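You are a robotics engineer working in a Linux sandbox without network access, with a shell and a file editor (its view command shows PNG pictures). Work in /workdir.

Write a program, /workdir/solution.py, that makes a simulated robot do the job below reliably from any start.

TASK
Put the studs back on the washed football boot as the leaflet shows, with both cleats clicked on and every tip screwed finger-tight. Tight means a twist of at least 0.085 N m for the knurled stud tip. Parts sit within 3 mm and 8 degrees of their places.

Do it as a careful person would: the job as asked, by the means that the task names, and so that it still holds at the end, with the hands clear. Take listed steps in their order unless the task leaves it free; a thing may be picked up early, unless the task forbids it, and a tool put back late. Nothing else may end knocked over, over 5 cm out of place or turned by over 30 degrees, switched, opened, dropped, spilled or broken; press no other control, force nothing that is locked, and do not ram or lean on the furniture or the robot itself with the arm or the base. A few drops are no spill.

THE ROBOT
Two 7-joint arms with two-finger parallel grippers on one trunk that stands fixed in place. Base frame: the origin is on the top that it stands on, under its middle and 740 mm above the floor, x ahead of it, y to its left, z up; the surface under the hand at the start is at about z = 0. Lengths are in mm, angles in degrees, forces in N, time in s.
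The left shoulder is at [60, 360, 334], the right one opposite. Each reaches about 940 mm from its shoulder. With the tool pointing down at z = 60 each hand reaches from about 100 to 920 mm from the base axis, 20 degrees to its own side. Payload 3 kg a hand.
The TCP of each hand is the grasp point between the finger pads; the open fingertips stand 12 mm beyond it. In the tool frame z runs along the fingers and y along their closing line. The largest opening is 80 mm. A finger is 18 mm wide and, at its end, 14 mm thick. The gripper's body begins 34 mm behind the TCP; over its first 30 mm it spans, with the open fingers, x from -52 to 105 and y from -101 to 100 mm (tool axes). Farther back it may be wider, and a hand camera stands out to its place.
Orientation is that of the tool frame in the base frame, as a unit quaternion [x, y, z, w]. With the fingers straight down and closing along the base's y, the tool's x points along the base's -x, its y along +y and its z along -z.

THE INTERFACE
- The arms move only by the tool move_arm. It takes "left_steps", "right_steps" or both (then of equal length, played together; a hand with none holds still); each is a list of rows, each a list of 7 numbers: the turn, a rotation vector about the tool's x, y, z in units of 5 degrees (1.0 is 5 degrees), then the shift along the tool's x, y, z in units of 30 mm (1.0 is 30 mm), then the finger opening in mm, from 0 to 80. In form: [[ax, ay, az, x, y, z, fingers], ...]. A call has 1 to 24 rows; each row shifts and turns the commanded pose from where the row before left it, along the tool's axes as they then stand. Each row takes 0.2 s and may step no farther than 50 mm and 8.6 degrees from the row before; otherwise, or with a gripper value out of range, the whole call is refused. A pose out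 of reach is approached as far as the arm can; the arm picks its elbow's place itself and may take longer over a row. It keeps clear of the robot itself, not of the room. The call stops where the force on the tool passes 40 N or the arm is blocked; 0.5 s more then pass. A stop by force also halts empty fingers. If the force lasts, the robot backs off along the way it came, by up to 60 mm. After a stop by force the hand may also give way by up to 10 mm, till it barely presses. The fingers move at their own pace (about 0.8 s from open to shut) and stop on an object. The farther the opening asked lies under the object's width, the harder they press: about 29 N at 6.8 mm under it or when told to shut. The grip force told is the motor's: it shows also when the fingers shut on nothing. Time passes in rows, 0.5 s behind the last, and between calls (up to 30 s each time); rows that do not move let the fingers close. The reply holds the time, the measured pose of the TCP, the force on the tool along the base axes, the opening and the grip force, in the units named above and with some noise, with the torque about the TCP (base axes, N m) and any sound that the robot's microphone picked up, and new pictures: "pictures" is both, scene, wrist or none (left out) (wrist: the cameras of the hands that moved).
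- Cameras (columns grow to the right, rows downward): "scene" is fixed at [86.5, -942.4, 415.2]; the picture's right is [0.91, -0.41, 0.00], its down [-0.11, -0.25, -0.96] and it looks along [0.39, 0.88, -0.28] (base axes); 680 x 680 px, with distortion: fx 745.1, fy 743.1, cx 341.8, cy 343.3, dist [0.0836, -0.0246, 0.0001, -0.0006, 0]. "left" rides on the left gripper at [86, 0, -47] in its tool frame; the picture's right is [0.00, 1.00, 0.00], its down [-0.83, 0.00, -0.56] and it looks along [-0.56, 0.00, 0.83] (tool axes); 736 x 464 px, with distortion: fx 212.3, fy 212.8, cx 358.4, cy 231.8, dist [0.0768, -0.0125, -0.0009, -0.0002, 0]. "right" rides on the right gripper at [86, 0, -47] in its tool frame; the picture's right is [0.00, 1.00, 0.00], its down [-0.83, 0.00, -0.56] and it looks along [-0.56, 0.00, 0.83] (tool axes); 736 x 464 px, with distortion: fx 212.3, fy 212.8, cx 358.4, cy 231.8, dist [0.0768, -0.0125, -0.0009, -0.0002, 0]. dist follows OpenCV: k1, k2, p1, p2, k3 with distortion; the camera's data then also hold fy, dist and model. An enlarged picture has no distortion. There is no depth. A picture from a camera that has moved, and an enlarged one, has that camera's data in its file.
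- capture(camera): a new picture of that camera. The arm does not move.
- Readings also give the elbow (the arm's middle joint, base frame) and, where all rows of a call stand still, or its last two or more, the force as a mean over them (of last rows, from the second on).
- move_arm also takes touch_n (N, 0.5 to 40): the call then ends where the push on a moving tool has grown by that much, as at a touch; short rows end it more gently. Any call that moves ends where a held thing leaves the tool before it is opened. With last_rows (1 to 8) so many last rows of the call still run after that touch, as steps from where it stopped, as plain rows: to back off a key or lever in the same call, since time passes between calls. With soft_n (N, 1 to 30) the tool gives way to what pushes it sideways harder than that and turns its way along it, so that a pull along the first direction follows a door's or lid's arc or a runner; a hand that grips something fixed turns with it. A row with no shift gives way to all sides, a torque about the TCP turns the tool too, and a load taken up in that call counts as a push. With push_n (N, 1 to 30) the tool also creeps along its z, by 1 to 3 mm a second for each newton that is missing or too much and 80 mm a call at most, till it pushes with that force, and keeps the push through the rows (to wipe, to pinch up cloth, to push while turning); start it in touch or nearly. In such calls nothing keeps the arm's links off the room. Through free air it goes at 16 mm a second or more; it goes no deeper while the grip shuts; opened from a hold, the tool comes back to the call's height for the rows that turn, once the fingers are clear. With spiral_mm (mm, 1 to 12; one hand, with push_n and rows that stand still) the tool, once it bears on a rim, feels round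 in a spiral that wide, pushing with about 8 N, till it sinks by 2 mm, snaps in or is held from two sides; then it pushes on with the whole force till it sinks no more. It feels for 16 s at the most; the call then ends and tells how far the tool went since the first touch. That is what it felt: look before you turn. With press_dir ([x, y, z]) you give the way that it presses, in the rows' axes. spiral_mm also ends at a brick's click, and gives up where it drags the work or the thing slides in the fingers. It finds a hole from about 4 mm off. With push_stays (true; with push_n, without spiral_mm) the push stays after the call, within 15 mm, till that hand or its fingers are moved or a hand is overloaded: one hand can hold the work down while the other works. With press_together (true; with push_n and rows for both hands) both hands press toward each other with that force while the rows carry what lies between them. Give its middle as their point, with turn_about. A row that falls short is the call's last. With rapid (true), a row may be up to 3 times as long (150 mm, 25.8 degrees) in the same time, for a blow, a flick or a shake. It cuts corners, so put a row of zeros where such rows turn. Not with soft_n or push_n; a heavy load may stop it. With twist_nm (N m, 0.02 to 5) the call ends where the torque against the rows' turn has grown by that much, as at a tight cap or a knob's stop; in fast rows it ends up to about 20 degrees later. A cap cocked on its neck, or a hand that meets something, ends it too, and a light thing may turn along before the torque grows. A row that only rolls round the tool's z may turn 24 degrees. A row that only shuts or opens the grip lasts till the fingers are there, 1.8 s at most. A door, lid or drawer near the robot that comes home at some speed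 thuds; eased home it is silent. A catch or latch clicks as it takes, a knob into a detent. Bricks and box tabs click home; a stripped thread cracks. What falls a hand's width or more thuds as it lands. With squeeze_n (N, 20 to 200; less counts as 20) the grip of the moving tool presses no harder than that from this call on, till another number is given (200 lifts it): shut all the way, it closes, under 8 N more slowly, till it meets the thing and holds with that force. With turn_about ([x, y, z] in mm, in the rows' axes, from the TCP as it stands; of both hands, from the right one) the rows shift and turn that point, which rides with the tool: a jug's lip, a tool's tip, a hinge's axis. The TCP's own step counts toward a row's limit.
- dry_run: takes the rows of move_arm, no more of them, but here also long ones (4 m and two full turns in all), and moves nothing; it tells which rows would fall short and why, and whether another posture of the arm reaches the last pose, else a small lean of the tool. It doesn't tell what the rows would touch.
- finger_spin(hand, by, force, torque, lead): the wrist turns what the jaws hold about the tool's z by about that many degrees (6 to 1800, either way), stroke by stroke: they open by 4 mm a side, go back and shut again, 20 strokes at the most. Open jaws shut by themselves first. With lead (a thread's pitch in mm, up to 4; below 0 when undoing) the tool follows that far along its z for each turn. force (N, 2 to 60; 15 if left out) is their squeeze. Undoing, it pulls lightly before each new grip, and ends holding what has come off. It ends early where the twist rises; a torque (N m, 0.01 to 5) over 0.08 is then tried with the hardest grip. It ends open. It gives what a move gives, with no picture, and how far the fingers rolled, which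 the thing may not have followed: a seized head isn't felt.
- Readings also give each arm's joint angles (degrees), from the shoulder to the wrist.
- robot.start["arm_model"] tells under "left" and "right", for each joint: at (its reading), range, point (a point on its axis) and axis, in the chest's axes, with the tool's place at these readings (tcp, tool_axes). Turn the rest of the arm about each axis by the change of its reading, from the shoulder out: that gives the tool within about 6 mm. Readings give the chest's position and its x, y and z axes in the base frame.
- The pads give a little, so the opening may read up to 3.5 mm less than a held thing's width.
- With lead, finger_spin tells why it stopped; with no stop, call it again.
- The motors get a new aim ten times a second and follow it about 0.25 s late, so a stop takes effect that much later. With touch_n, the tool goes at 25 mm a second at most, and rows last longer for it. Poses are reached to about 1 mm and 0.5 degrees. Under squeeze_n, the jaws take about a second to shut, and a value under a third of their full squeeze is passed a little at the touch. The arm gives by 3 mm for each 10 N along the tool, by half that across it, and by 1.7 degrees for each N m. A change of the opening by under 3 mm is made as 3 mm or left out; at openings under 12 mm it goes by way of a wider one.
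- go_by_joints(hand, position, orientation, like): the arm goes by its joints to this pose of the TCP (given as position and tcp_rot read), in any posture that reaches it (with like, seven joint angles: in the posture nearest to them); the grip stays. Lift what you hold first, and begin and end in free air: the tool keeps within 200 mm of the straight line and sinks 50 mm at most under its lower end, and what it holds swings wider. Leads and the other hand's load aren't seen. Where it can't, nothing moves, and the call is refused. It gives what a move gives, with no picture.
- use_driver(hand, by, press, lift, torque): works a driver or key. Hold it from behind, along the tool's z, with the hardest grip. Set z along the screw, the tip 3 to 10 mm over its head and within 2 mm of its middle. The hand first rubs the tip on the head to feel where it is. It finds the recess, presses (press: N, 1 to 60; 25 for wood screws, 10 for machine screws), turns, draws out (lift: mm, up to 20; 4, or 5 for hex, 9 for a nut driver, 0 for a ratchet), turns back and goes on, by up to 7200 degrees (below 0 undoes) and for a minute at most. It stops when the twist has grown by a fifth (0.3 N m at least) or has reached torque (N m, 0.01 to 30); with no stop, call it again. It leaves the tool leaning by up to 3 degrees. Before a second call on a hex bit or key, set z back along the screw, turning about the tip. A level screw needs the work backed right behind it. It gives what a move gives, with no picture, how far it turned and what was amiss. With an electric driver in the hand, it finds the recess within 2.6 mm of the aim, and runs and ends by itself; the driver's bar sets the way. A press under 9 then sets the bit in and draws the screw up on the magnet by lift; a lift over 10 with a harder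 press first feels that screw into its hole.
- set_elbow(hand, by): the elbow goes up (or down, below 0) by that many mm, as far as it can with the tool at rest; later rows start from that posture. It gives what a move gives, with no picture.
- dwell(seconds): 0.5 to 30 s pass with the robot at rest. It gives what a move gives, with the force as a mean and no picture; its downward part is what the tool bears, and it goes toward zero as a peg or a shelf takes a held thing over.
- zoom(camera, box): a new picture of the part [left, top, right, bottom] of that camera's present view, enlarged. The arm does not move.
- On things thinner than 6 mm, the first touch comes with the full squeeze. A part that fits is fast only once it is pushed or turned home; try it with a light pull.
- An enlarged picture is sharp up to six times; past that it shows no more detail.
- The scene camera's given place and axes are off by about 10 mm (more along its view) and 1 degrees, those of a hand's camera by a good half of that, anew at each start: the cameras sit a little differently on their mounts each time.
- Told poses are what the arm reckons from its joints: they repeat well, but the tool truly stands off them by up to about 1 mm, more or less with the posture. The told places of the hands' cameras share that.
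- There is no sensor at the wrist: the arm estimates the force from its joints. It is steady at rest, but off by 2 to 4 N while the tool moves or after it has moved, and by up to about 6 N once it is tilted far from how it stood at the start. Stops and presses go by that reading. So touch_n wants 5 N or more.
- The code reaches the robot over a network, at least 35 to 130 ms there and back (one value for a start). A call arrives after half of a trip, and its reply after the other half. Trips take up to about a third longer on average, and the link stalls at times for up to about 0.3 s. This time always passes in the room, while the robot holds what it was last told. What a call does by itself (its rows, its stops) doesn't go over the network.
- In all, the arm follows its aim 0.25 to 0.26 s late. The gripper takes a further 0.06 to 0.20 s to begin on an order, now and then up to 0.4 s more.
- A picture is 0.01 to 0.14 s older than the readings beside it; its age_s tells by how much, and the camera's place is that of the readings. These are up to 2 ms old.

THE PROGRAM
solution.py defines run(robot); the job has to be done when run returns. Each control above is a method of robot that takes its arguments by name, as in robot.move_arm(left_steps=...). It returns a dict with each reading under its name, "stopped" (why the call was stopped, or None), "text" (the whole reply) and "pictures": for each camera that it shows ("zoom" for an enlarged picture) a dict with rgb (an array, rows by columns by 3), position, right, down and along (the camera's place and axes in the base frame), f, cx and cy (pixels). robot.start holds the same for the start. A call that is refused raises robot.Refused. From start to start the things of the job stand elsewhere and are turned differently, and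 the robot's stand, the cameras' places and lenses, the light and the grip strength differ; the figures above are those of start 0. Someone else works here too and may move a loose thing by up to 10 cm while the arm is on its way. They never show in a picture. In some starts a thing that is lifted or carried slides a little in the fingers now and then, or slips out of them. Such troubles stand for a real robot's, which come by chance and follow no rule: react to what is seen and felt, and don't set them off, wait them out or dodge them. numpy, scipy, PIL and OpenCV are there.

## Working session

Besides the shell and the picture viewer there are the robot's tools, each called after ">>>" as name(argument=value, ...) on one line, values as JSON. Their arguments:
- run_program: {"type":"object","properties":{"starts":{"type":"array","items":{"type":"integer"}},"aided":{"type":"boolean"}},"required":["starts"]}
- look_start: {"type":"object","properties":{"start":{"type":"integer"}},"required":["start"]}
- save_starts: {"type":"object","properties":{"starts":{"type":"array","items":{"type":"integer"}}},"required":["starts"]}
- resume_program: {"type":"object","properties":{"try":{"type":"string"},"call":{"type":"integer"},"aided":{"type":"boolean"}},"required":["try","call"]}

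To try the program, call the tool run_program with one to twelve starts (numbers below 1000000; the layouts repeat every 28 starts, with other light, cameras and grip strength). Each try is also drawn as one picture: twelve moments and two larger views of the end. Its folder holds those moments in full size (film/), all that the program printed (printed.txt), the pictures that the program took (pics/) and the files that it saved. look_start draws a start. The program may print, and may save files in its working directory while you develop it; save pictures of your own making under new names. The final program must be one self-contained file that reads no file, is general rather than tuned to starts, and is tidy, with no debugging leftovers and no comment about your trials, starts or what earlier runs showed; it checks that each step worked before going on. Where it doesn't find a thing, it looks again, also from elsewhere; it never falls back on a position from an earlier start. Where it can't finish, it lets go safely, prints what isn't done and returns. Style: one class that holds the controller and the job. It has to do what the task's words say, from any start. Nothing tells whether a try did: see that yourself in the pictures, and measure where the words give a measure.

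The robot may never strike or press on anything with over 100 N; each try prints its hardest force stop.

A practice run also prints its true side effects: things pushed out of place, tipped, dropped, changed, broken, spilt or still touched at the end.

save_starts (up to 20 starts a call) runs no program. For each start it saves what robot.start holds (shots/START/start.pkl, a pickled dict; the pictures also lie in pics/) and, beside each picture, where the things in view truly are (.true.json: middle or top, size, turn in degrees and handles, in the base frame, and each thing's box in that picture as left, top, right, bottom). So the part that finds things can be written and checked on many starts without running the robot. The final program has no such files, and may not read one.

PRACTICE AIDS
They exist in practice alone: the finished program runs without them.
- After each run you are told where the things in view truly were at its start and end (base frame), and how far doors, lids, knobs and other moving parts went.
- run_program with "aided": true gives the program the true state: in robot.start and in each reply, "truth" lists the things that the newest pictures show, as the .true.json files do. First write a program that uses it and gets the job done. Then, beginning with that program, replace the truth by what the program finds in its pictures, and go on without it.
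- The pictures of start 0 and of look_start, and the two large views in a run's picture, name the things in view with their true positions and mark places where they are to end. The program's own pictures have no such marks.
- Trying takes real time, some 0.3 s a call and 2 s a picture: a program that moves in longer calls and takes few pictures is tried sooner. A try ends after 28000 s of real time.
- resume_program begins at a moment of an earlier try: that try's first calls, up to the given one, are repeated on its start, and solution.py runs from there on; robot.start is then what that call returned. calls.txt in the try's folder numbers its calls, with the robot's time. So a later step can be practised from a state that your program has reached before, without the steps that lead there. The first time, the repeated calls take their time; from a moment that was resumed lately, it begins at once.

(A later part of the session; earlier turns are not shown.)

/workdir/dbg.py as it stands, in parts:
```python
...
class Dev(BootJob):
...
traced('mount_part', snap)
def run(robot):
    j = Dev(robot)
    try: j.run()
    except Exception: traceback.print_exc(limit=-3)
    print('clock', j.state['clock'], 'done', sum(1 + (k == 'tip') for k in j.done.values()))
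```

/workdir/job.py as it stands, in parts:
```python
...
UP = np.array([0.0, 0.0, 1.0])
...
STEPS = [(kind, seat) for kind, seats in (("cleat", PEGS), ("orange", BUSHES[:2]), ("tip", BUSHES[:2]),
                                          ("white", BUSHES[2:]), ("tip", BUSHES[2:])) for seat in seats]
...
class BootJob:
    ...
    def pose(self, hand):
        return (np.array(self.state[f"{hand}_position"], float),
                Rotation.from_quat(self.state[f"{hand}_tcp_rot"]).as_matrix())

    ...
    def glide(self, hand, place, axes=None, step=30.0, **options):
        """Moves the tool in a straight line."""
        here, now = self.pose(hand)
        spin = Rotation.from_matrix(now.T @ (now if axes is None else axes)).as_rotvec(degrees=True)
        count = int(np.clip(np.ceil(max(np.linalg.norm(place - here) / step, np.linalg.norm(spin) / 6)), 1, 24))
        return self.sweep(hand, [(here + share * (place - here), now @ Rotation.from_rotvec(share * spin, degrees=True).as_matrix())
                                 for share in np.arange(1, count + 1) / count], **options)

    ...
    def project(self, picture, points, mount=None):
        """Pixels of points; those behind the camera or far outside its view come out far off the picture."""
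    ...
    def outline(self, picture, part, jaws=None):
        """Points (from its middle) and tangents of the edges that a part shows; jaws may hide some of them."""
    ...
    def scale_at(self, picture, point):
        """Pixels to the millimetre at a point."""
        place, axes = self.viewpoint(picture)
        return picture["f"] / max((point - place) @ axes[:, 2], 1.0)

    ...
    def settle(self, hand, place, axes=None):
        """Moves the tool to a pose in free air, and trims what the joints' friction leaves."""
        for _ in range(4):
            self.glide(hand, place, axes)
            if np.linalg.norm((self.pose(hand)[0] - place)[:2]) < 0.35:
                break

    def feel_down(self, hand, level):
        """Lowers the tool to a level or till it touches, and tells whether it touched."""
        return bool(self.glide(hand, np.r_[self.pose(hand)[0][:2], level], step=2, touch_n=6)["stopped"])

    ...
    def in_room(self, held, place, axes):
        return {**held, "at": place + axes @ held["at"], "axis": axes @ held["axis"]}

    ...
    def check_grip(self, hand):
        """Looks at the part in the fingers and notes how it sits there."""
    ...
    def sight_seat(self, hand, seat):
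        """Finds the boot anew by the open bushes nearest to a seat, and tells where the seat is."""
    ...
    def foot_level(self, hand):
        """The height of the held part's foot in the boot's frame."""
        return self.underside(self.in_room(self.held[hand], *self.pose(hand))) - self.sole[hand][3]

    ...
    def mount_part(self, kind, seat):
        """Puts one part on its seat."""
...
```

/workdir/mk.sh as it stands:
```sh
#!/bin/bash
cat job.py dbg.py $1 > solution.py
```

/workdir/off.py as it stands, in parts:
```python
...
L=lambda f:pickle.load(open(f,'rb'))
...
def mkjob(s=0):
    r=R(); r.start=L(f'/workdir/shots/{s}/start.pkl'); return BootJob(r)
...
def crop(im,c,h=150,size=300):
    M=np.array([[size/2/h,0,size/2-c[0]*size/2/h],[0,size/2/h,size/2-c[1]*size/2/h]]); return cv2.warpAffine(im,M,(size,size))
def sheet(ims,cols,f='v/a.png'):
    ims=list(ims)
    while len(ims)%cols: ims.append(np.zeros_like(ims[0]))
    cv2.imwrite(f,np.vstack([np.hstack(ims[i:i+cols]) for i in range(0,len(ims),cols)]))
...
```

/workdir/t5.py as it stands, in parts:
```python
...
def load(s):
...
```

```bash
cd /workdir; cut -c1-260 runs/026_start11/log.txt; echo; cut -c1-230 runs/026_start10/log.txt
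```

```text
23  get_bearings left -> None mount[0.18, 0.39, -1.89, 0.14, 0.72, -0.56] sole[289.7 -48.3   0.5   0.9] leaf[ 450.2 -386.8   -6.3] 
50  get_bearings right -> None mount[-0.88, -0.98, -9.6, -0.16, 0.73, -0.36] sole[290.1 -49.4   0.6  -0.5] leaf[ 450.2 -386.8   -6.3] 
81  survey [[ 190.1  -49.4]
 [ 360.1  200.6]
 [ 410.1  -49.4]
 [ 360.1  -> None {'peg board': '[267.8 230.6 102.8]', 'block': '[ 321.1 -300.9   90.7]'} w[250 201]1.7 w[288 261]1.7 w[261 152]1.7 w[277 311]1.7 o[228 299]1.6 o[238 248]1.6 c[206   8]1.6 c[379 241]1.5 t[ 255 -387]1.5 t[ 327 -397]1.4 t[ 399 -258]1.4 t[ 271 -43
81   plan_fetch (cleat [206.3   8.2   7. ]  1.55) (cleat [379.3 241.1   7. ] -> <r y120 t0 c0.2 (cleat [379.3 241.1   7. ]  1.52)>  
102   examine right -> (cleat [381.2 239.2   7. ]  2.00) k1 w22.3 
117    check_grip right -> (cleat [ 0.2 -0.4  6.2] [0.12, -0.01, -0.99] 0.46) k2 w12.4 
117   offer RAISED Trouble('the cleat has shifted in the fingers')
117  mount_part RAISED Trouble('the cleat has shifted in the fingers')
118    check_grip right -> (cleat [ 2.6 -0.3  6.2]  0.48) k3 w12.4 
128   put_aside right left right -> None  
128  recover  -> None  
128   plan_fetch (cleat [480.   -9.4   7. ]  2.00) (cleat [206.3   8.2   7. ] -> <l y150 t0 c0.5 (cleat [480.   -9.4   7. ]  2.00)>  
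142   examine left -> (cleat [483.   -8.1   7. ]  2.00) k4 w23.0 
157    check_grip left -> (cleat [ 1.5 -0.3  6.9]  0.56) k5 w12.4 
157    sight_seat left [  0.  -27.  147.3] -> [289.8 -75.3 148.2] k6 w12.4 
160    ! move_arm ['heard: snap'] stopped in row 6 (left hand): the force on the tool changed by as much as was asked; the commanded pose now li  []
160   offer left [  0.  -27.  147.3] -> 3.2 p[289.5 -77.  158.9] F[-1.9 -2.7 -6. ] w12.4 g41.7 
162   press left 10 -> False p[289.8 -76.7 156.9] F[-4.1  3.5 12.3] w12.4 g41.8 
163   press left 14 -> False p[289.8 -76.7 156.9] F[-5.4  1.8 13.8] w12.4 g41.9 
165   press left 18 -> False p[289.8 -76.8 156.9] F[-5.9  2.6 16.2] w12.4 g41.3 
167   press left 22 -> False p[289.9 -76.8 156.8] F[-7.4  5.4 23.4] w12.4 g41.8 
168   press left 26 -> False p[289.9 -76.9 156.8] F[-7.6  6.1 25.8] w12.4 g42.3 
168   press RAISED Refused('31 is not a number from 1 to 30')
168  mount_part RAISED Refused('31 is not a number from 1 to 30')

29  get_bearings left -> None mount[2.14, -6.1, -0.28, 0.2, -0.12, 0.19] sole[290.6 150.7  -0.1   0.4] leaf[ 434.2 -103.     3.7] 
58  get_bearings right -> None mount[2.44, -3.93, 2.39, 0.46, 0.3, 0.4] sole[289.7 151.   -0.    0.3] leaf[ 434.2 -103.     3.7] 
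94  survey [[189.7 151. ]
 [359.7 401. ]
 [409.7 151. ]
 [359.7 -99. ]] -> None {'peg board': '[321.3 460.5  90. ]', 'block': '[ 320.8 -100.5   90. ]'} w[296 436]1.8 w[296 387]1.8 w[346 487]1.8 w[345 536]1.7 o[295 486]1.6 t[369  76]1.6 o[295 536]1.6 c[250 513]1.5 c[412 334]1.5 t[316  -
94   plan_fetch (cleat [250.3 512.7   7. ]  1.54) (cleat [412.1 334.4   7. ] -> <r y180 t0 c0.8 (cleat [412.1 334.4   7. ]  1.53)>  
122   examine right -> (cleat [411.  335.5   7. ]  2.00) k1 w23.4 
136    check_grip right -> (cleat [ 0.5 -0.7  7.1]  0.53) k2 w13.0 
136    sight_seat right [  0.  -27.  147.3] -> [289.5 124.5 147.6] k3 w13.0 
142   offer right [  0.  -27.  147.3] -> -0.6 p[289.  124.5 162.3] F[ 0.4 -0.8  0. ] w13.0 g40.4 
149    ! move_arm [] stopped in row 6 (right hand): it sank and bears again, or is held from two sides; the commanded pose is now t  ['the right tool went since the first touch: [-0.8, -5.3, -4.3]', 'stopped in row 6 (right hand):
149   press right 8 -> False p[288.3 119.1 157.7] F[0.5 0.4 1.5] w13.0 g40.4 
151   press right 10 -> False p[288.5 119.8 157.7] F[ 0.8 -0.6  9. ] w13.0 g40.2 
153   press right 14 -> False p[288.8 119.9 157.6] F[ 0.4  0.1 12.5] w13.0 g40.1 
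155   press right 18 -> False p[288.8 120.2 157.6] F[-1.  -2.  17.8] w13.0 g39.8 
157   press right 22 -> False p[288.7 120.6 157.6] F[-1.3 -2.9 21.6] w13.0 g39.6 
158    ! move_arm ['heard: snap'] None  []
158   press right 26 -> True p[288.4 120.4 156.8] F[-0.1 -4.1 22.7] w13.0 g39.9 
166   top_level right [  0.  -27.  147.3] -> 157.5  
167  mount_part cleat [  0.  -27.  147.3] -> None DONE boot[289.5 151.5   0. ] 
167   plan_fetch (cleat [250.3 512.7   7. ]  1.54) left right -> <l y15 t26 c0.8 (cleat [250.3 512.7   7. ]  1.54)>  
182   examine left -> (cleat [251.6 513.    7. ]  2.00) k4 w23.0 
191    check_grip left -> (cleat [-4.8  0.2  6.3] [0.51, 0.0, -0.86] 0.69) k5 w12.6 
209   put_aside left left right -> None  
209   plan_fetch (cleat [160.  -88.5   7. ]  2.00) left right -> <l y105 t0 c0.6 (cleat [160.  -88.5   7. ]  2.00)>  
220   examine left -> (cleat [159.9 -87.    7. ]  2.00) k6 w22.7 
233    check_grip left -> (cleat [0.  0.3 7.2]  0.58) k7 w12.6 
233    sight_seat left [ -3.  -90.  147.3] -> [287.1  58.4 147.7] k8 w12.6 
239   offer left [ -3.  -90.  147.3] -> 0.1 p[287.3  58.7 161.8] F[-0.2  1.4  1.6] w12.6 g39.4 
246    ! move_arm [] stopped in row 6 (left hand): it sank and bears again, or is held from two sides; the commanded pose is now th  ['the left tool went since the first touch: [-3.6, -1.8, -4.1]', 'stopped in row 6 (left hand): i
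246   press left 8 -> False p[283.9  56.4 157.5] F[1.9 1.3 3.6] w12.2 g40.0 
248   press left 10 -> False p[284.2  56.4 157.4] F[ 0.7  3.7 10. ] w12.2 g40.1 
250   press left 14 -> False p[284.2  56.4 157.4] F[-1.3  5.6 15.9] w12.2 g40.5 
252   press left 18 -> False p[284.3  56.4 157.3] F[-1.3  5.5 15.8] w12.2 g40.3 
253   press left 22 -> False p[284.4  56.4 157.2] F[-2.5  7.4 21.2] w12.2 g40.0 
255    ! move_arm ['heard: snap'] None  []
255   press left 26 -> True p[284.4  56.7 156.1] F[-3.9 11.2 25. ] w12.2 g40.1 
262   top_level left [ -3.  -90.  147.3] -> 156.5  
263  mount_part cleat [ -3.  -90.  147.3] -> None DONE boot[289.  148.7   0.1] cpu6
263   plan_fetch (orange [295.5 486.3  21. ]  1.64) (orange [295.5 536.4  21. -> <l y45 t14 c1.9 (orange [295.5 486.3  21. ]  1.64)>  cpu5
274   examine left -> (orange [295.7 487.1  21. ]  2.00) k9 w27.0 
283    check_grip left -> (orange [-6.4 -0.5  8.4] [0.25, -0.0, -0.97] 0.74) k10 w16.9 
299   put_aside left right -> None  
299   plan_fetch (orange [160.  -51.3   5. ]  2.00) (orange [295.5 536.4  21. -> <r y180 t0 c0.8 (orange [160.  -51.3   5. ]  2.00)>  
314   examine right -> (orange [160.  -50.2   5. ]  2.00) k11 w27.0 
327    check_grip right -> (orange [-0.2 -0.3  9.1]  0.82) k12 w16.9 
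327    sight_seat right [-21.  91. 150.] -> [271.4 238.7 150.3] k13 w16.9 
333   offer right [-21.  91. 150.] -> 7.5 p[271.1 238.8 158. ] F[-0.3 -0.8  0.4] w16.9 g40.0 
340   top_level right [-21.  91. 150.] -> 154.2  
342  mount_part orange [-21.  91. 150.] -> None DONE boot[292.6 147.7   0.1] cpu8
342   plan_fetch (orange [295.5 536.4  21. ]  1.62) right -> <l y210 t-14 c0.8 (orange [295.5 536.4  21. ]  1.62)>  cpu8
364   examine left -> (orange [295.9 537.1  21. ]  2.00) k14 w26.6 
370    check_grip left -> (orange [5.5 0.1 8.8] [-0.24, 0.0, -0.97] 0.77) k15 w16.9 
391   put_aside left right -> None  
391   plan_fetch (orange [ 360.  -252.3    5. ]  2.00) right -> <r y0 t0 c0.9 (orange [ 360.  -252.3    5. ]  2.00)>  
406   examine right -> (orange [ 359.4 -252.3    5. ]  2.00) k16 w27.0 
420    check_grip right -> (orange [-0.3  0.3  9.5]  0.77) k17 w16.9 
420    sight_seat right [ 21.  91. 150.] -> [313.4 238.3 150.3] k18 w16.9 
425   offer right [ 21.  91. 150.] -> 0.5 p[313.8 238.  165.4] F[-0.2 -0.6  1. ] w16.9 g39.7 
428    ! move_arm [] stopped in row 6 (right hand): it sank and bears again, or is held from two sides; the commanded pose is now t  ['the right tool went since the first touch: [0.2, -0.4, -7.0]', 'stopped in row 6 (right hand): 
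428   press right 8 -> False p[314.3 237.8 158.4] F[-0.2 -0.3  0.6] w16.9 g40.2 
434   top_level right [ 21.  91. 150.] -> 154.1  
436  mount_part orange [ 21.  91. 150.] -> None DONE boot[292.6 147.2   0.1] cpu13
436   plan_fetch (tip [369.1  76.    8. ]  1.62) (tip [315.6  -3.5   8. ]  1. -> <l y180 t0 c0.5 (tip [ 239.1 -127.8    8. ]  1.32)>  cpu12
465   examine left -> None k19 w23.0 
473   survey [ 239.1 -127.8    8. ] -> None {'peg board': '[321.3 460.5  90. ]', 'block': '[ 320.8 -100.3   90. ]'} w[296 436]1.8 w[296 387]1.8 w[346 487]1.8 w[345 536]1.7 t[370  75]1.6 t[216 -53]1.4 t[315  -4]1.4 t[230 213]1.3 t[
473   plan_fetch (tip [370.   74.9   8. ]  1.64) (tip [216.  -53.2   8. ]  1. -> <r y30 t0 c0.7 (tip [216.  -53.2   8. ]  1.41)>  
489   examine right -> (tip [214.4 -53.1   8. ]  2.00) k20 w23.0 
491   plan_fetch (tip [370.   74.9   8. ]  1.64) (tip [315.5  -4.3   8. ]  1. -> <l y225 t0 c0.2 (tip [ 265.1 -247.3    8. ]  1.27)>  cpu14
520   examine left -> (tip [ 264.5 -242.9    8. ]  2.00) k21 w23.0 
529    check_grip left -> (tip [-0.1  0.6 10.7]  0.61) k22 w12.6 
540   put_aside left right -> None  
540   plan_fetch (tip [160.  -12.8   8. ]  2.00) (tip [370.   74.9   8. ]  1. -> <r y165 t0 c0.5 (tip [160.  -12.8   8. ]  2.00)>  
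556   examine right -> (tip [159.7 -12.    8. ]  2.00) k23 w23.0 
572     check_grip right -> (tip [ 0.7 -0.8 11.2]  0.64) k24 w12.2 
572     sight_seat right [-21.  91. 150.] -> [271.1 240.1 150.3] k25 w12.2 
578    offer right [-21.  91. 150.] -> -0.8 p[270.8 240.1 171.4] F[-0.4 -0.9  0.6] w12.6 g40.3 
669    ! finger_spin [] the twist at the wrist rose to the torque asked for 341.0 []
669   screw_in right [-21.  91. 150.] -> None p[270.  240.2 169.1] F[ 0.3 -1.4 -1.1] w21.2 g0.1 
673   top_level right [-21.  91. 150.] -> 164.6  
674  mount_part tip [-21.  91. 150.] -> None DONE boot[292.3 149.1   0.1] cpu35
674   plan_fetch (tip [370.   74.9   8. ]  1.64) (tip [315.5  -4.3   8. ]  1. -> <l y120 t-26 c8.6 (tip [315.5  -4.3   8. ]  1.35)>  cpu5
694   examine left -> (tip [315.5  -3.5   8. ]  2.00) k26 w22.7 
703    check_grip left -> (tip [ 6.2 -0.8  9.5] [-0.43, 0.0, -0.9] 0.67) k27 w12.6 
713   put_aside left right -> None  
713   plan_fetch (tip [160.  -10.9   8. ]  2.00) (tip [370.   74.9   8. ]  1. -> <r y165 t0 c0.5 (tip [160.  -10.9   8. ]  2.00)>  
728   examine right -> (tip [159.9 -11.    8. ]  2.00) k28 w23.0 
742     check_grip right -> (tip [ 0.2 -0.4 11.2]  0.63) k29 w12.2 
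742     sight_seat right [ 21.  91. 150.] -> [313.3 240.2 150.3] k30 w12.2 
748    offer right [ 21.  91. 150.] -> 0.2 p[312.9 240.2 170.4] F[ 0.4 -1.1  0.1] w12.6 g39.9 
837    ! finger_spin [] the twist at the wrist rose to the torque asked for 341.0 []
837   screw_in right [ 21.  91. 150.] -> None p[312.9 239.7 168.5] F[ 0.7  0.  -0.1] w20.5 g0.0 
842   top_level right [ 21.  91. 150.] -> 164.7  
843  mount_part tip [ 21.  91. 150.] -> None DONE boot[292.5 149.1   0.1] cpu8
843   plan_fetch (white [295.8 436.5  19.5]  1.79) (white [295.6 386.7  19.5] -> <l y240 t0 c0.8 (white [345.2 536.3  19.5]  1.75)>  
856   examine left -> (white [345.7 537.1  19.5]  2.00) k31 w26.6 
873    check_grip left -> (white [ 0.1 -0.3 10.4]  0.65) k32 w16.2 
873    sight_seat left [-28.   -5.  146.4] -> [263.1 144.5 146.8] k33 w16.2 
879   offer left [-28.   -5.  146.4] -> 4.2 p[262.8 144.4 157.6] F[0.5 0.8 1.6] w16.2 g40.0 
886   top_level left [-28.   -5.  146.4] -> 150.4  
888  mount_part white [-28.   -5.  146.4] -> None DONE boot[290.1 149.9   0.1] 
888   plan_fetch (white [295.8 436.5  19.5]  1.79) (white [295.6 386.7  19.5] -> <r y270 t14 c2.1 (white [295.8 436.5  19.5]  1.79)>  cpu7
914   examine right -> (white [294.5 438.   19.5]  2.00) k34 w27.0 
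923    check_grip right -> (white [-5.4 -0.2  9.8] [0.24, -0.0, -0.97] 0.56) k35 w16.2 
923   put_aside RAISED Trouble('no free way for the right arm')
923  mount_part RAISED Trouble('no free way for the right arm')
923    check_grip right -> (white [-5.  -0.1  9.6] [0.24, -0.0, -0.97] 0.57) k36 w16.2 
923   put_aside RAISED Trouble('no free way for the right arm')
923  recover RAISED Trouble('no free way for the right arm')
```

```bash
cd /workdir && cut -c1-210 runs/026_start6/log.txt | head -150; wc -l runs/026_start6/log.txt
```

```text
36  get_bearings left -> None mount[4.87, -5.05, 0.63, -0.71, -0.09, 0.23] sole[ 240.1 -198.9    0.     0.1] leaf[ 463.1 -492.1   11.7] cpu7
80  get_bearings right -> None mount[-1.79, -4.54, 6.74, 0.29, -0.09, -0.55] sole[ 240.  -198.6    0.1    0.2] leaf[ 464.2 -488.2   11.7] 
112  survey [[ 140.  -198.6]
 [ 310.    51.4]
 [ 360.  -198.6]
 [ 310.   -> None {'peg board': '[383.4  -7.4  90.8]', 'block': '[ 270.  -449.1   90. ]'} w[358 -33]1.7 w[359 -83]1.7 w[408  18]1.7 w[407  68]1.7 o[358  17]1.6 o[357  67]1.6 t[ 328 -241]1.6 t[ 328 -176]1.5 c[21
112   plan_fetch (cleat [212.4 -45.4   7. ]  1.50) (cleat [147.7 160.5   7. ] -> <r y270 t-32 c2.1 (cleat [212.4 -45.4   7. ]  1.50)>  
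138   examine right -> (cleat [213.2 -43.9   7. ]  2.00) k1 w22.4 
146    check_grip right -> (cleat [3.8 0.2 7.5] [-0.55, -0.0, -0.84] 0.68) k2 w12.6 
155   put_aside right left -> None  
155   plan_fetch (cleat [200.   81.4   7. ]  2.00) (cleat [147.7 160.5   7. ] -> <l y240 t0 c1.0 (cleat [200.   81.4   7. ]  2.00)>  
170   examine left -> (cleat [199.5  81.3   7. ]  2.00) k3 w22.7 
182    check_grip left -> (cleat [-0.4  0.1  6.9]  0.56) k4 w12.6 
182    sight_seat left [  0.  -27.  147.3] -> [ 240.  -226.1  147.4] k5 w12.6 
185   offer left [  0.  -27.  147.3] -> 3.5 p[ 240.4 -226.1  157.8] F[-0.3  0.6  2.5] w12.6 g38.0 
187   press left 10 -> False p[ 240.3 -226.3  157.7] F[-1.4  3.8 10. ] w12.6 g37.7 
189   press left 14 -> False p[ 240.3 -226.3  157.6] F[-1.8  3.4 13.6] w12.6 g37.8 
190    ! move_arm ['heard: snap'] None  []
190   press left 18 -> True p[ 240.4 -226.1  156.8] F[-2.4  7.9 18. ] w12.6 g37.8 
197   top_level left [  0.  -27.  147.3] -> 157.6  
198  mount_part cleat [  0.  -27.  147.3] -> None DONE boot[ 239.9 -198.8    0.2] cpu6
198   plan_fetch (cleat [147.7 160.5   7. ]  1.50) left -> <r y105 t0 c0.2 (cleat [147.7 160.5   7. ]  1.50)>  cpu6
219   examine right -> (cleat [147.8 161.3   7. ]  2.00) k6 w22.7 
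225    check_grip right -> (cleat [-0.6  0.3  7.2] [0.03, 0.0, -1.0] 0.54) k7 w12.9 
236   put_aside right left -> None  
236   plan_fetch (cleat [200.   81.2   7. ]  2.00) left -> <l y240 t0 c0.9 (cleat [200.   81.2   7. ]  2.00)>  
252   examine left -> (cleat [201.6  80.9   7. ]  2.00) k8 w23.0 
267    check_grip left -> (cleat [0.6 0.1 7.5]  0.52) k9 w12.9 
267    sight_seat left [ -3.  -90.  147.3] -> [ 237.2 -288.6  147.4] k10 w12.9 
270   offer left [ -3.  -90.  147.3] -> 3.6 p[ 236.5 -289.2  158.3] F[ 0.2 -0.2  1.1] w12.9 g38.0 
272   press left 10 -> False p[ 236.6 -289.5  158. ] F[-0.1  0.8 10.5] w12.9 g38.3 
274   press left 14 -> False p[ 236.8 -289.5  158. ] F[-0.5  2.7 14.9] w12.9 g38.4 
276   press left 18 -> False p[ 236.8 -289.6  157.8] F[-0.4  4.4 19. ] w12.9 g37.8 
278    ! move_arm ['heard: snap'] None  []
278   press left 22 -> True p[ 237.  -289.5  156.8] F[-0.3  6.2 21.8] w12.9 g38.2 
285   top_level left [ -3.  -90.  147.3] -> 157.2  
286  mount_part cleat [ -3.  -90.  147.3] -> None DONE boot[ 240.  -198.3    0.1] cpu9
286   plan_fetch (orange [357.5  17.3  21. ]  1.62) (orange [357.1  67.5  21. -> <r y90 t0 c0.5 (orange [357.5  17.3  21. ]  1.62)>  
300   examine right -> (orange [358.1  17.4  21. ]  2.00) k11 w26.9 
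313    check_grip right -> (orange [0.1 0.4 8.8]  0.77) k12 w16.5 
313    sight_seat right [-21.  91. 150.] -> [ 218.8 -107.7  150.2] k13 w16.5 
316   offer right [-21.  91. 150.] -> 7.3 p[ 218.9 -107.6  157.8] F[0.7 0.7 1.2] w16.5 g38.0 
323   top_level right [-21.  91. 150.] -> 154.2  
324  mount_part orange [-21.  91. 150.] -> None DONE boot[ 240.  -198.6    0.1] 
324   plan_fetch (orange [357.1  67.5  21. ]  1.61) left right -> <l y270 t0 c0.4 (orange [357.1  67.5  21. ]  1.61)>  
339   examine left -> (orange [357.6  67.6  21. ]  2.00) k14 w26.9 
354    check_grip left -> (orange [ 0.8 -0.5  8.8]  0.76) k15 w16.5 
354    sight_seat left [ 21.  91. 150.] -> [ 261.3 -107.9  150.1] k16 w16.5 
358   offer left [ 21.  91. 150.] -> 7.4 p[ 261.  -107.7  157.6] F[0.7 0.9 0.9] w16.5 g37.7 
364   top_level left [ 21.  91. 150.] -> 154.1  
366  mount_part orange [ 21.  91. 150.] -> None DONE boot[ 240.3 -198.6    0.1] 
366   plan_fetch (tip [ 328.1 -240.6    8. ]  1.56) (tip [ 328.1 -176.1    8. -> <r y0 t0 c0.2 (tip [ 345.3 -579.3    8. ]  1.23)>  
380   examine right -> (tip [ 344.7 -578.4    8. ]  2.00) k17 w23.0 
395     check_grip right -> (tip [-0.1 -0.2 11.6]  0.58) k18 w12.3 
395     sight_seat right [-21.  91. 150.] -> [ 219.2 -108.   150.2] k19 w12.3 
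401    offer right [-21.  91. 150.] -> 0.2 p[ 219.4 -107.9  170.7] F[ 0.1 -0.2  2.4] w12.3 g37.8 
471    ! finger_spin [] None 360.0 []
483    ! finger_spin [] the twist at the wrist rose to the torque asked for 12.0 []
483   screw_in right [-21.  91. 150.] -> None p[ 219.3 -108.   168.6] F[1.1 0.5 1.8] w21.3 g0.1 
487   top_level right [-21.  91. 150.] -> 164.5  
488  mount_part tip [-21.  91. 150.] -> None DONE boot[ 240.4 -199.     0.1] 
488   plan_fetch (tip [ 328.1 -240.6    8. ]  1.56) (tip [ 328.1 -176.1    8. -> <r y195 t-26 c1.7 (tip [ 328.1 -240.6    8. ]  1.56)>  cpu6
506   examine right -> (tip [ 328.6 -240.5    8. ]  2.00) k20 w23.0 
514    check_grip right -> (tip [ 6.4 -0.3  9.9] [-0.45, -0.0, -0.89] 0.71) k21 w12.3 
524   put_aside right left right -> None  
524   plan_fetch (tip [200.  81.   8.]  2.00) (tip [ 328.1 -176.1    8. ]  1. -> <r y240 t0 c0.3 (tip [200.  81.   8.]  2.00)>  
529   examine right -> (tip [200.5  80.7   8. ]  2.00) k22 w23.0 
542     check_grip right -> (tip [-0.1 -0.1 10.3]  0.58) k23 w12.3 
542     sight_seat right [ 21.  91. 150.] -> [ 262.  -108.7  150.2] k24 w12.3 
547    offer right [ 21.  91. 150.] -> 0.2 p[ 262.7 -108.5  169.4] F[0.2 1.  2.2] w12.3 g37.6 
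622    ! finger_spin [] the twist at the wrist rose to the torque asked for 319.0 []
622   screw_in right [ 21.  91. 150.] -> None p[ 263.1 -108.9  166.9] F[-0.3  0.5  0.7] w21.6 g0.0 
626   top_level right [ 21.  91. 150.] -> 164.4  
627  mount_part tip [ 21.  91. 150.] -> None DONE boot[ 241.2 -199.7    0.1] cpu10
627   plan_fetch (white [358.3 -33.   19.5]  1.73) (white [359.  -82.7  19.5] -> <l y225 t0 c0.8 (white [358.3 -33.   19.5]  1.73)>  
638   examine left -> (white [359.1 -32.1  19.5]  2.00) k25 w26.9 
649    check_grip left -> (white [ 0.2  0.  10.7]  0.66) k26 w16.5 
649    sight_seat left [-28.   -5.  146.4] -> [ 211.2 -203.6  146.5] k27 w16.5 
654   offer left [-28.   -5.  146.4] -> 4.2 p[ 211.1 -203.2  157.7] F[ 1.5 -0.1  1.8] w16.5 g37.6 
661   top_level left [-28.   -5.  146.4] -> 150.9  
662  mount_part white [-28.   -5.  146.4] -> None DONE boot[ 239.1 -198.3    0.1] 
662   plan_fetch (white [359.  -82.7  19.5]  1.72) (white [407.9  17.8  19.5] -> <l y210 t0 c0.9 (white [359.  -82.7  19.5]  1.72)>  
670   examine left -> (white [360.  -82.2  19.5]  2.00) k28 w26.9 
684    check_grip left -> (white [ 0.4 -0.   9.5]  0.62) k29 w16.8 
684    sight_seat left [ 28.   -5.  146.4] -> [ 267.8 -204.8  146.5] k30 w16.8 
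686   offer left [ 28.   -5.  146.4] -> 1.6 p[ 268.  -204.7  159. ] F[ 0.5 -0.3 -0.8] w16.8 g37.8 
694    ! move_arm [] stopped in row 6 (left hand): it sank and bears again, or is held from two sides; the commanded pose is now th  ['the left tool went since the first touch: [2.5, 0.7, 0.0]', 'stopped in row
694   press left 8 -> False p[ 270.8 -204.6  156.4] F[-1.5  0.8  0.2] w16.5 g38.1 
700   top_level left [ 28.   -5.  146.4] -> 150.4  
702  mount_part white [ 28.   -5.  146.4] -> None DONE boot[ 239.7 -199.5    0.1] 
702   plan_fetch (white [407.9  17.8  19.5]  1.71) (white [407.1  68.3  19.5] -> <l y240 t0 c0.5 (white [407.9  17.8  19.5]  1.71)>  
711   examine left -> (white [408.5  18.3  19.5]  2.00) k31 w26.9 
723    check_grip left -> (white [ 0.7 -0.1 10.5]  0.57) k32 w16.2 
723    sight_seat left [-29.  -50.  146.4] -> [ 211.6 -247.   146.5] k33 w16.2 
729   offer left [-29.  -50.  146.4] -> 4.5 p[ 211.4 -247.3  157.1] F[0.5 0.3 0.9] w16.2 g38.5 
736   top_level left [-29.  -50.  146.4] -> 150.4  
737  mount_part white [-29.  -50.  146.4] -> None DONE boot[ 240.4 -196.7    0.1] 
737   plan_fetch (white [407.1  68.3  19.5]  1.71) left -> <l y195 t0 c0.4 (white [407.1  68.3  19.5]  1.71)>  
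744   examine left -> (white [408.   68.2  19.5]  2.00) k34 w26.9 
759    check_grip left -> (white [-0.3  0.7  9.6]  0.59) k35 w16.2 
759    sight_seat left [ 29.  -50.  146.4] -> [ 269.9 -249.2  146.5] k36 w16.2 
764   offer left [ 29.  -50.  146.4] -> 1.3 p[ 269.2 -249.   159.4] F[ 0.   0.7 -1.7] w16.2 g38.1 
770    ! move_arm [] stopped in row 6 (left hand): it sank and bears again, or is held from two sides; the commanded pose is now th  ['the left tool went since the first touch: [-2.2, 0.8, 0.0]', 'stopped in ro
770   press left 8 -> False p[ 267.  -248.7  156. ] F[ 1.2 -1.4  0.3] w16.2 g38.3 
776   top_level left [ 29.  -50.  146.4] -> 150.5  
778  mount_part white [ 29.  -50.  146.4] -> None DONE boot[ 240.7 -199.     0.1] 
778   plan_fetch (tip [ 328.1 -176.1    8. ]  1.54) (tip [ 183.  -467.5    8. -> <r y180 t-26 c0.9 (tip [ 328.1 -176.1    8. ]  1.54)>  cpu40
821   examine right -> (tip [ 327.9 -176.     8. ]  2.00) k37 w23.0 
828    check_grip right -> (tip [ 5.7 -0.1  9.7] [-0.44, 0.01, -0.9] 0.78) k38 w12.3 
844   put_aside right  -> None  cpu6
844   plan_fetch (tip [200.  81.   8.]  2.00) (tip [ 183.  -467.5    8. ]  1. -> <r y240 t0 c0.3 (tip [200.  81.   8.]  2.00)>  cpu92
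878   examine right -> (tip [200.2  81.4   8. ]  2.00) k39 w22.1 
886    check_grip right -> (tip [-0.6 -0.4 10.8]  0.61) k40 w12.0 
899   put_aside right  -> None  cpu6
899   plan_fetch (tip [200.  81.   8.]  2.00) (tip [ 183.  -467.5    8. ]  1. -> <r y240 t0 c0.3 (tip [200.  81.   8.]  2.00)>  cpu87
932   examine right -> (tip [200.   81.8   8. ]  2.00) k41 w22.1 
940    check_grip right -> (tip [ 0.5 -0.2 10.7]  0.60) k42 w12.0 
954   put_aside right  -> None  cpu6
954   plan_fetch (tip [200.  81.   8.]  2.00) (tip [ 183.  -467.5    8. ]  1. -> <r y240 t0 c0.3 (tip [200.  81.   8.]  2.00)>  cpu91
987   examine right -> (tip [199.1  80.6   8. ]  2.00) k43 w22.1 
993    check_grip right -> (tip [-1.  -0.4 11.3]  0.62) k44 w12.0 
1007   put_aside right  -> None  cpu6
1007   plan_fetch (tip [200.  81.   8.]  2.00) (tip [ 183.  -467.5    8. ]  1. -> <r y240 t0 c0.3 (tip [200.  81.   8.]  2.00)>  cpu89
1040   examine right -> (tip [200.2  81.8   8. ]  2.00) k45 w23.0 
1046    check_grip right -> (tip [-1.  -0.2 11.6]  0.59) k46 w12.3 
1060   put_aside right  -> None  cpu7
1060   plan_fetch (tip [200.  81.   8.]  2.00) (tip [ 183.  -467.5    8. ]  1. -> <r y240 t0 c0.3 (tip [200.  81.   8.]  2.00)>  cpu90
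1093   examine right -> (tip [201.   81.9   8. ]  2.00) k47 w22.4 
1101    check_grip right -> (tip [ 0.3 -0.1 10.2]  0.59) k48 w12.3 
1114   put_aside right  -> None  cpu6
1114   plan_fetch (tip [200.  81.   8.]  2.00) (tip [ 183.  -467.5    8. ]  1. -> <r y240 t0 c0.3 (tip [200.  81.   8.]  2.00)>  cpu89
1147   examine right -> (tip [199.5  80.9   8. ]  2.00) k49 w22.4 
1153    check_grip right -> (tip [ 0.1 -0.2 11.5]  0.59) k50 w12.3 
1167   put_aside right  -> None  cpu7
1167   plan_fetch (tip [200.  81.   8.]  2.00) (tip [ 183.  -467.5    8. ]  1. -> <r y240 t0 c0.3 (tip [200.  81.   8.]  2.00)>  cpu92
1200   examine right -> (tip [199.9  80.9   8. ]  2.00) k51 w22.4 
1208    check_grip right -> (tip [-0.2 -0.2 10.7]  0.61) k52 w12.3 
1222   put_aside right  -> None  cpu6
1222   plan_fetch (tip [200.  81.   8.]  2.00) (tip [ 183.  -467.5    8. ]  1. -> <r y240 t0 c0.3 (tip [200.  81.   8.]  2.00)>  cpu91
1255   examine right -> (tip [200.  80.   8.]  2.00) k53 w23.0 
1262    check_grip right -> (tip [ 0.  -0.3 10.8]  0.60) k54 w12.3 
1276   put_aside right  -> None  cpu7
1276   plan_fetch (tip [200.  81.   8.]  2.00) (tip [ 183.  -467.5    8. ]  1. -> <r y240 t0 c0.3 (tip [200.  81.   8.]  2.00)>  cpu93
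1309   examine right -> (tip [200.4  80.8   8. ]  2.00) k55 w22.1 
1318    check_grip right -> (tip [ 0.2  0.2 10.5]  0.60) k56 w12.0 
1332   put_aside right  -> None  cpu7
1332   plan_fetch (tip [200.  81.   8.]  2.00) (tip [ 183.  -467.5    8. ]  1. -> <r y240 t0 c0.3 (tip [200.  81.   8.]  2.00)>  cpu94
1365   examine right -> (tip [200.2  81.7   8. ]  2.00) k57 w22.4 
1372    check_grip right -> (tip [-0.6 -0.3 11.3]  0.61) k58 w12.3 
1385   put_aside right  -> None  cpu5
306 runs/026_start6/log.txt
```

```bash
cd /workdir
python - <<'E'
from off import *
d=L('runs/026_start10/s00.pkl'); print(d['truth'][0]); print([t for t in d['truth'] if 'football' in t['name']][:1]); print(len(d['truth']))
ims=[]
for s,k in ((11,2),(11,3),(11,5),(10,2),(10,7),(10,17),(10,29),(6,29)):
    p=L(glob.glob(f'runs/026_start{s}/k{k:03d}_*')[0]); p['rgb']=p['rgb'].astype('f4')
    j=mkjob(s); j.mount=p['mount']; place,axes=p['pose']
    part=j.in_room(p['result'],place,axes)
    pts,_=j.outline(p,part,(place,axes,p['width']))
    im=np.clip(p['rgb'][...,::-1]*1.3,0,255).astype('uint8').copy()
    c=j.project(p,part['at']); h=16*j.scale_at(p,part['at']); im=crop(im,c,h,380)
    for q in (j.project(p,pts+part['at'])-c)*190/h+190: cv2.circle(im,tuple(np.round(q*4).astype(int)),4,(0,255,255),-1,cv2.LINE_AA,2)
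    ims.append(im)
sheet(ims,4)
E
```

```text
{'name': 'orange stud collar', 'centre': [295.0, 537.0, 21.0], 'size': [18.0, 17.0, 10.0], 'yaw': -90.0, 'tilt': 0, 'foot_top_z': [16.0, 26.0]}
[{'name': 'football boot', 'centre': [290.0, 150.0, 96.0], 'size': [258.0, 95.0, 110.0], 'yaw': -90.0, 'tilt': 0, 'foot_top_z': [41.0, 152.0]}]
18
```

View /workdir/v/a.png

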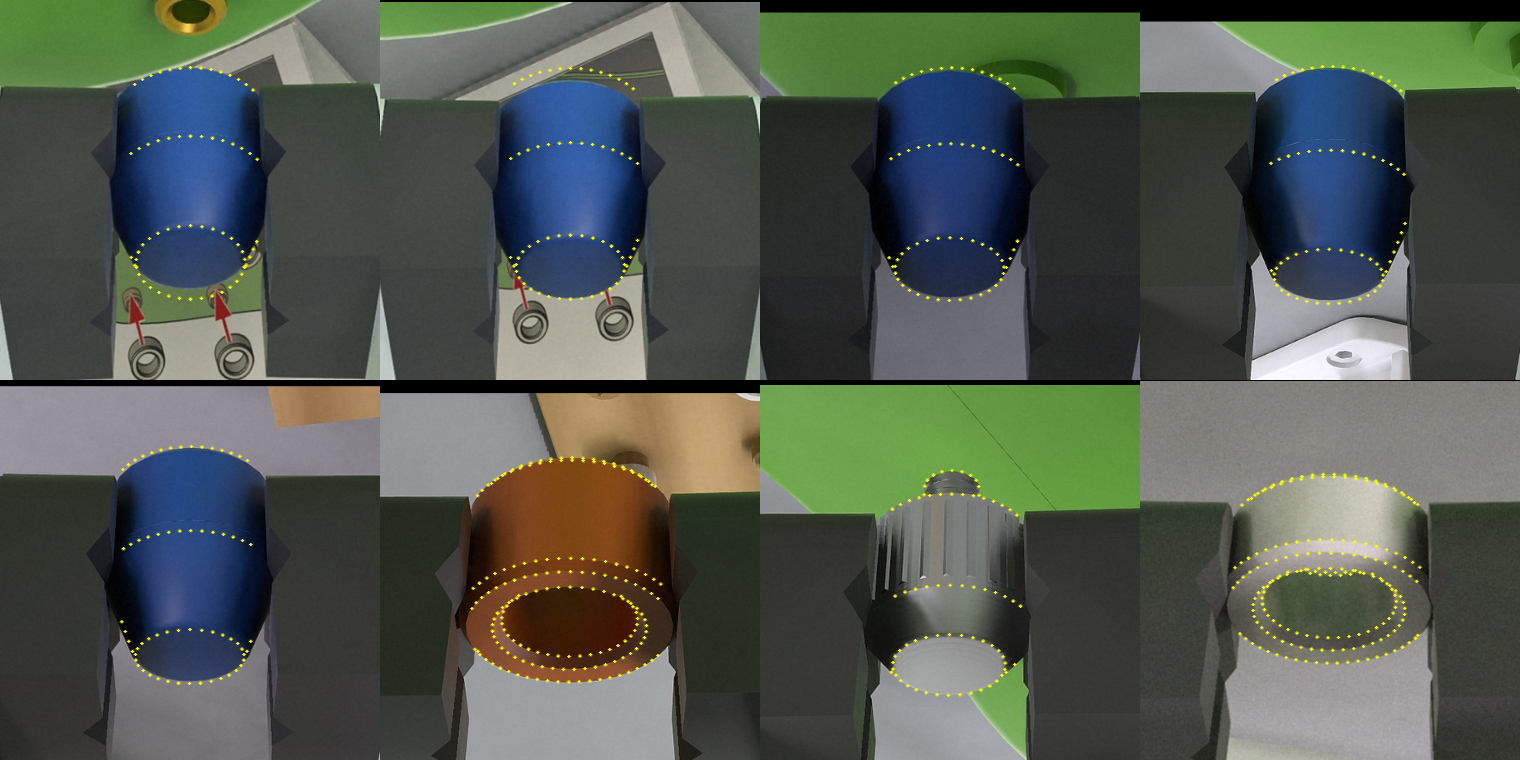

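```bash
cd /workdir && python - <<'E'
s=open('dbg.py').read()
s=s.replace('''def run(robot):
    j = Dev(robot)
''','''def resumed(robot, run, start, snap):
    class Fake: pass
    f = Fake(); f.start = pickle.load(open(f'/workdir/shots/{start}/start.pkl', 'rb')) if start < 28 else pickle.load(open(f'/workdir/runs/{run}_start{start}/start.pkl', 'rb'))
    j = Dev(f); j.robot = robot; j.state = robot.start
    for k, v in pickle.load(open(f'/workdir/runs/{run}_start{start}/s{snap:02d}.pkl', 'rb')).items():
        if k != 'truth': setattr(j, k, v)
    j.first = 1
    return j
def run(robot):
    pickle.dump(robot.start, open('start.pkl', 'wb'))
    j = Dev(robot)
''')
open('dbg.py','w').write(s)
E
cat > exp20.py <<'E'
def offer(self, hand, seat):
    plan = self.inside[hand]
    held = self.check_grip(hand)
    self.held[hand] = {**held, "at": held["at"] * [0, 0, 1], "axis": -UP}
    place = self.sight_seat(hand, seat)
    place[2] = self.pose(hand)[0][2] - self.foot_level(hand) + seat[2]
    print('held', held['at'], 'toolx', plan['axes'][:, 0].round(2).tolist(), 'seat', place)
    for dy in (0, 1, 2, -1, -2):
        row = []
        for dx in (0, 1, 2, -1, -2):
            self.settle(hand, place + [dx, dy, 2.5], plan['axes'])
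            p0 = self.pose(hand)[0]
            self.feel_down(hand, place[2] - 3.5)
            p = self.pose(hand)[0]
            row.append(f"{(p0-place)[:2]}{(p-place)}")
            self.glide(hand, np.r_[p[:2], place[2] + 2.5])
        print(' '.join(row))
    print(self.sight_seat(hand, seat))
    raise SystemExit
Dev.offer = offer
def run(robot):
    j = resumed(robot, '026', 10, 0)
    try: j.mount_part(*STEPS[0])
    except SystemExit: pass
E
./mk.sh exp20.py; awk '$2>=92 && $2<=104' runs/026_start10/calls.txt
```

```text
78 92.9 s go_by_joints
79 94.0 s dwell
80 94.2 s zoom
81 94.3 s zoom
82 94.5 s zoom
83 94.6 s zoom
84 94.8 s capture
```

>>> resume_program(try="026_start10", call=79)

```text
start 10: the program ran to its end; ended at 242 s after 142 calls; force stops 0; side effects: boot cleat0 is still touched; picture: runs/027_start10/film.png
truly, at the start (base frame, mm): orange stud collar middle [295.0, 537.0, 21.0], turned -90.0 degrees; orange stud collar middle [295.0, 487.0, 21.0], turned -90.0 degrees; white stud collar middle [296.0, 437.0, 20.0], turned -90.0 degrees; white stud collar middle [296.0, 387.0, 20.0], turned -90.0 degrees; white stud collar middle [345.0, 537.0, 20.0], turned -90.0 degrees; white stud collar middle [345.0, 487.0, 20.0], turned -90.0 degrees; blue cleat middle [411.0, 335.0, 7.0], turned -131.0 degrees; blue cleat middle [251.0, 513.0, 7.0], turned -58.0 degrees; knurled stud tip middle [369.0, 76.0, 8.0], turned -46.0 degrees; knurled stud tip middle [231.0, 213.0, 8.0], turned -11.0 degrees; knurled stud tip middle [264.0, -243.0, 8.0], turned -3.0 degrees; knurled stud tip middle [239.0, -128.0, 8.0], turned -88.0 degrees; knurled stud tip middle [315.0, -4.0, 8.0], turned 90.0 degrees; knurled stud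 tip middle [219.0, 84.0, 8.0], turned -89.0 degrees; boot leaflet middle [528.0, -95.0, 133.0], turned -86.0 degrees; football boot middle [290.0, 150.0, 96.0], turned -90.0 degrees
truly, at the end (base frame, mm): orange stud collar middle [295.0, 537.0, 21.0], turned -90.0 degrees; orange stud collar middle [295.0, 487.0, 21.0], turned -90.0 degrees; white stud collar middle [296.0, 437.0, 20.0], turned -90.0 degrees; white stud collar middle [296.0, 387.0, 20.0], turned -90.0 degrees; white stud collar middle [345.0, 537.0, 20.0], turned -90.0 degrees; white stud collar middle [345.0, 487.0, 20.0], turned -90.0 degrees; blue cleat middle [287.0, 122.0, 158.0], turned -70.0 degrees; blue cleat middle [251.0, 513.0, 7.0], turned -58.0 degrees; knurled stud tip middle [369.0, 76.0, 8.0], turned -46.0 degrees; knurled stud tip middle [231.0, 213.0, 8.0], turned -11.0 degrees; knurled stud tip middle [264.0, -243.0, 8.0], turned -3.0 degrees; knurled stud tip middle [239.0, -128.0, 8.0], turned -88.0 degrees; knurled stud tip middle [219.0, 84.0, 8.0], turned -89.0 degrees; football boot middle [289.0, 148.0, 96.0], turned -90.0 degrees; drilled block middle [320.0, -100.0, 9.0], turned -90.0 degrees; boot leaflet middle [528.0, -95.0, 133.0], turned -86.0 degrees
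held [-0.9 -0.5  7.5] toolx [0.5, 0.87, -0.0] seat [289.4 124.1 162.1]
[0.1 0.2][ 0.3  0.4 -0.8] [1.3 0.2][ 1.3  0.4 -0.9] [1.8 0.1][ 1.1  0.1 -3.2] [-1.4 -0.3][-1.1 -0.3  1. ] [-2.3  0.3][-1.   0.8  1.1]
[0.3 0.9][ 0.5  1.  -0.1] [1.3 0.9][ 1.4  0.9 -0.5] [2.2 1.5][2.3 1.7 0.8] [-1.   1.9][-1.5  1.6  0.8] [-1.1  0.9][-1.   1.7  0.8]
[-0.1  1.5][0.4 1.8 0.2] [0.2 1.7][ 0.4  1.6 -0.1] [2.3 2.2][2.4 2.8 0.6] [-0.8  2. ][-0.7  2.7  0.9] [-2.   1.7][-1.9  2.   0.8]
[ 0.1 -1.5][ 0.4 -0.2 -0.5] [ 0.8 -1. ][ 1.1 -0.4 -0.5] [ 2.5 -1.2][ 2.4 -1.1  0.2] [-0.7 -0.2][-0.  -0.2 -0. ] [-1.7 -0.9][-1.2 -0.6  0.7]
[ 0.1 -2. ][-0.3 -1.8 -1.3] [ 1.2 -1.9][ 0.7 -1.6 -0.7] [ 2.1 -2.2][ 1.2 -1.1 -0.1] [-0.8 -2.1][-0.6 -2.2 -3.9] [-2.3 -1.6][-1.3 -1.8 -0.3]
[288.2 121.6 147.6]
```

```bash
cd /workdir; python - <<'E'
from off import *
ims=[]
for s,k in ((10,2),(6,2),(10,4)):
    p=L(glob.glob(f'runs/026_start{s}/k{k:03d}_*')[0]); p['rgb']=p['rgb'].astype('f4')
    j=mkjob(s); j.mount=p['mount']; place,axes=p['pose']
    part=j.in_room(p['result'],place,axes) if k!=4 else p['result']
    pts,_=j.outline(p,part,(place,axes,p['width']) if k!=4 else None)
    im=np.clip(255*(p['rgb'][...,::-1]/200)**.55,0,255).astype('uint8').copy()
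    c=j.project(p,part['at']); h=12*j.scale_at(p,part['at']); im=crop(im,c,h,520)
    for q in (j.project(p,pts+part['at'])-c)*260/h+260: cv2.circle(im,tuple(np.round(q*4).astype(int)),5,(0,255,255),-1,cv2.LINE_AA,2)
    ims.append(im)
sheet(ims,3)
E
```

```text
(no output)
```

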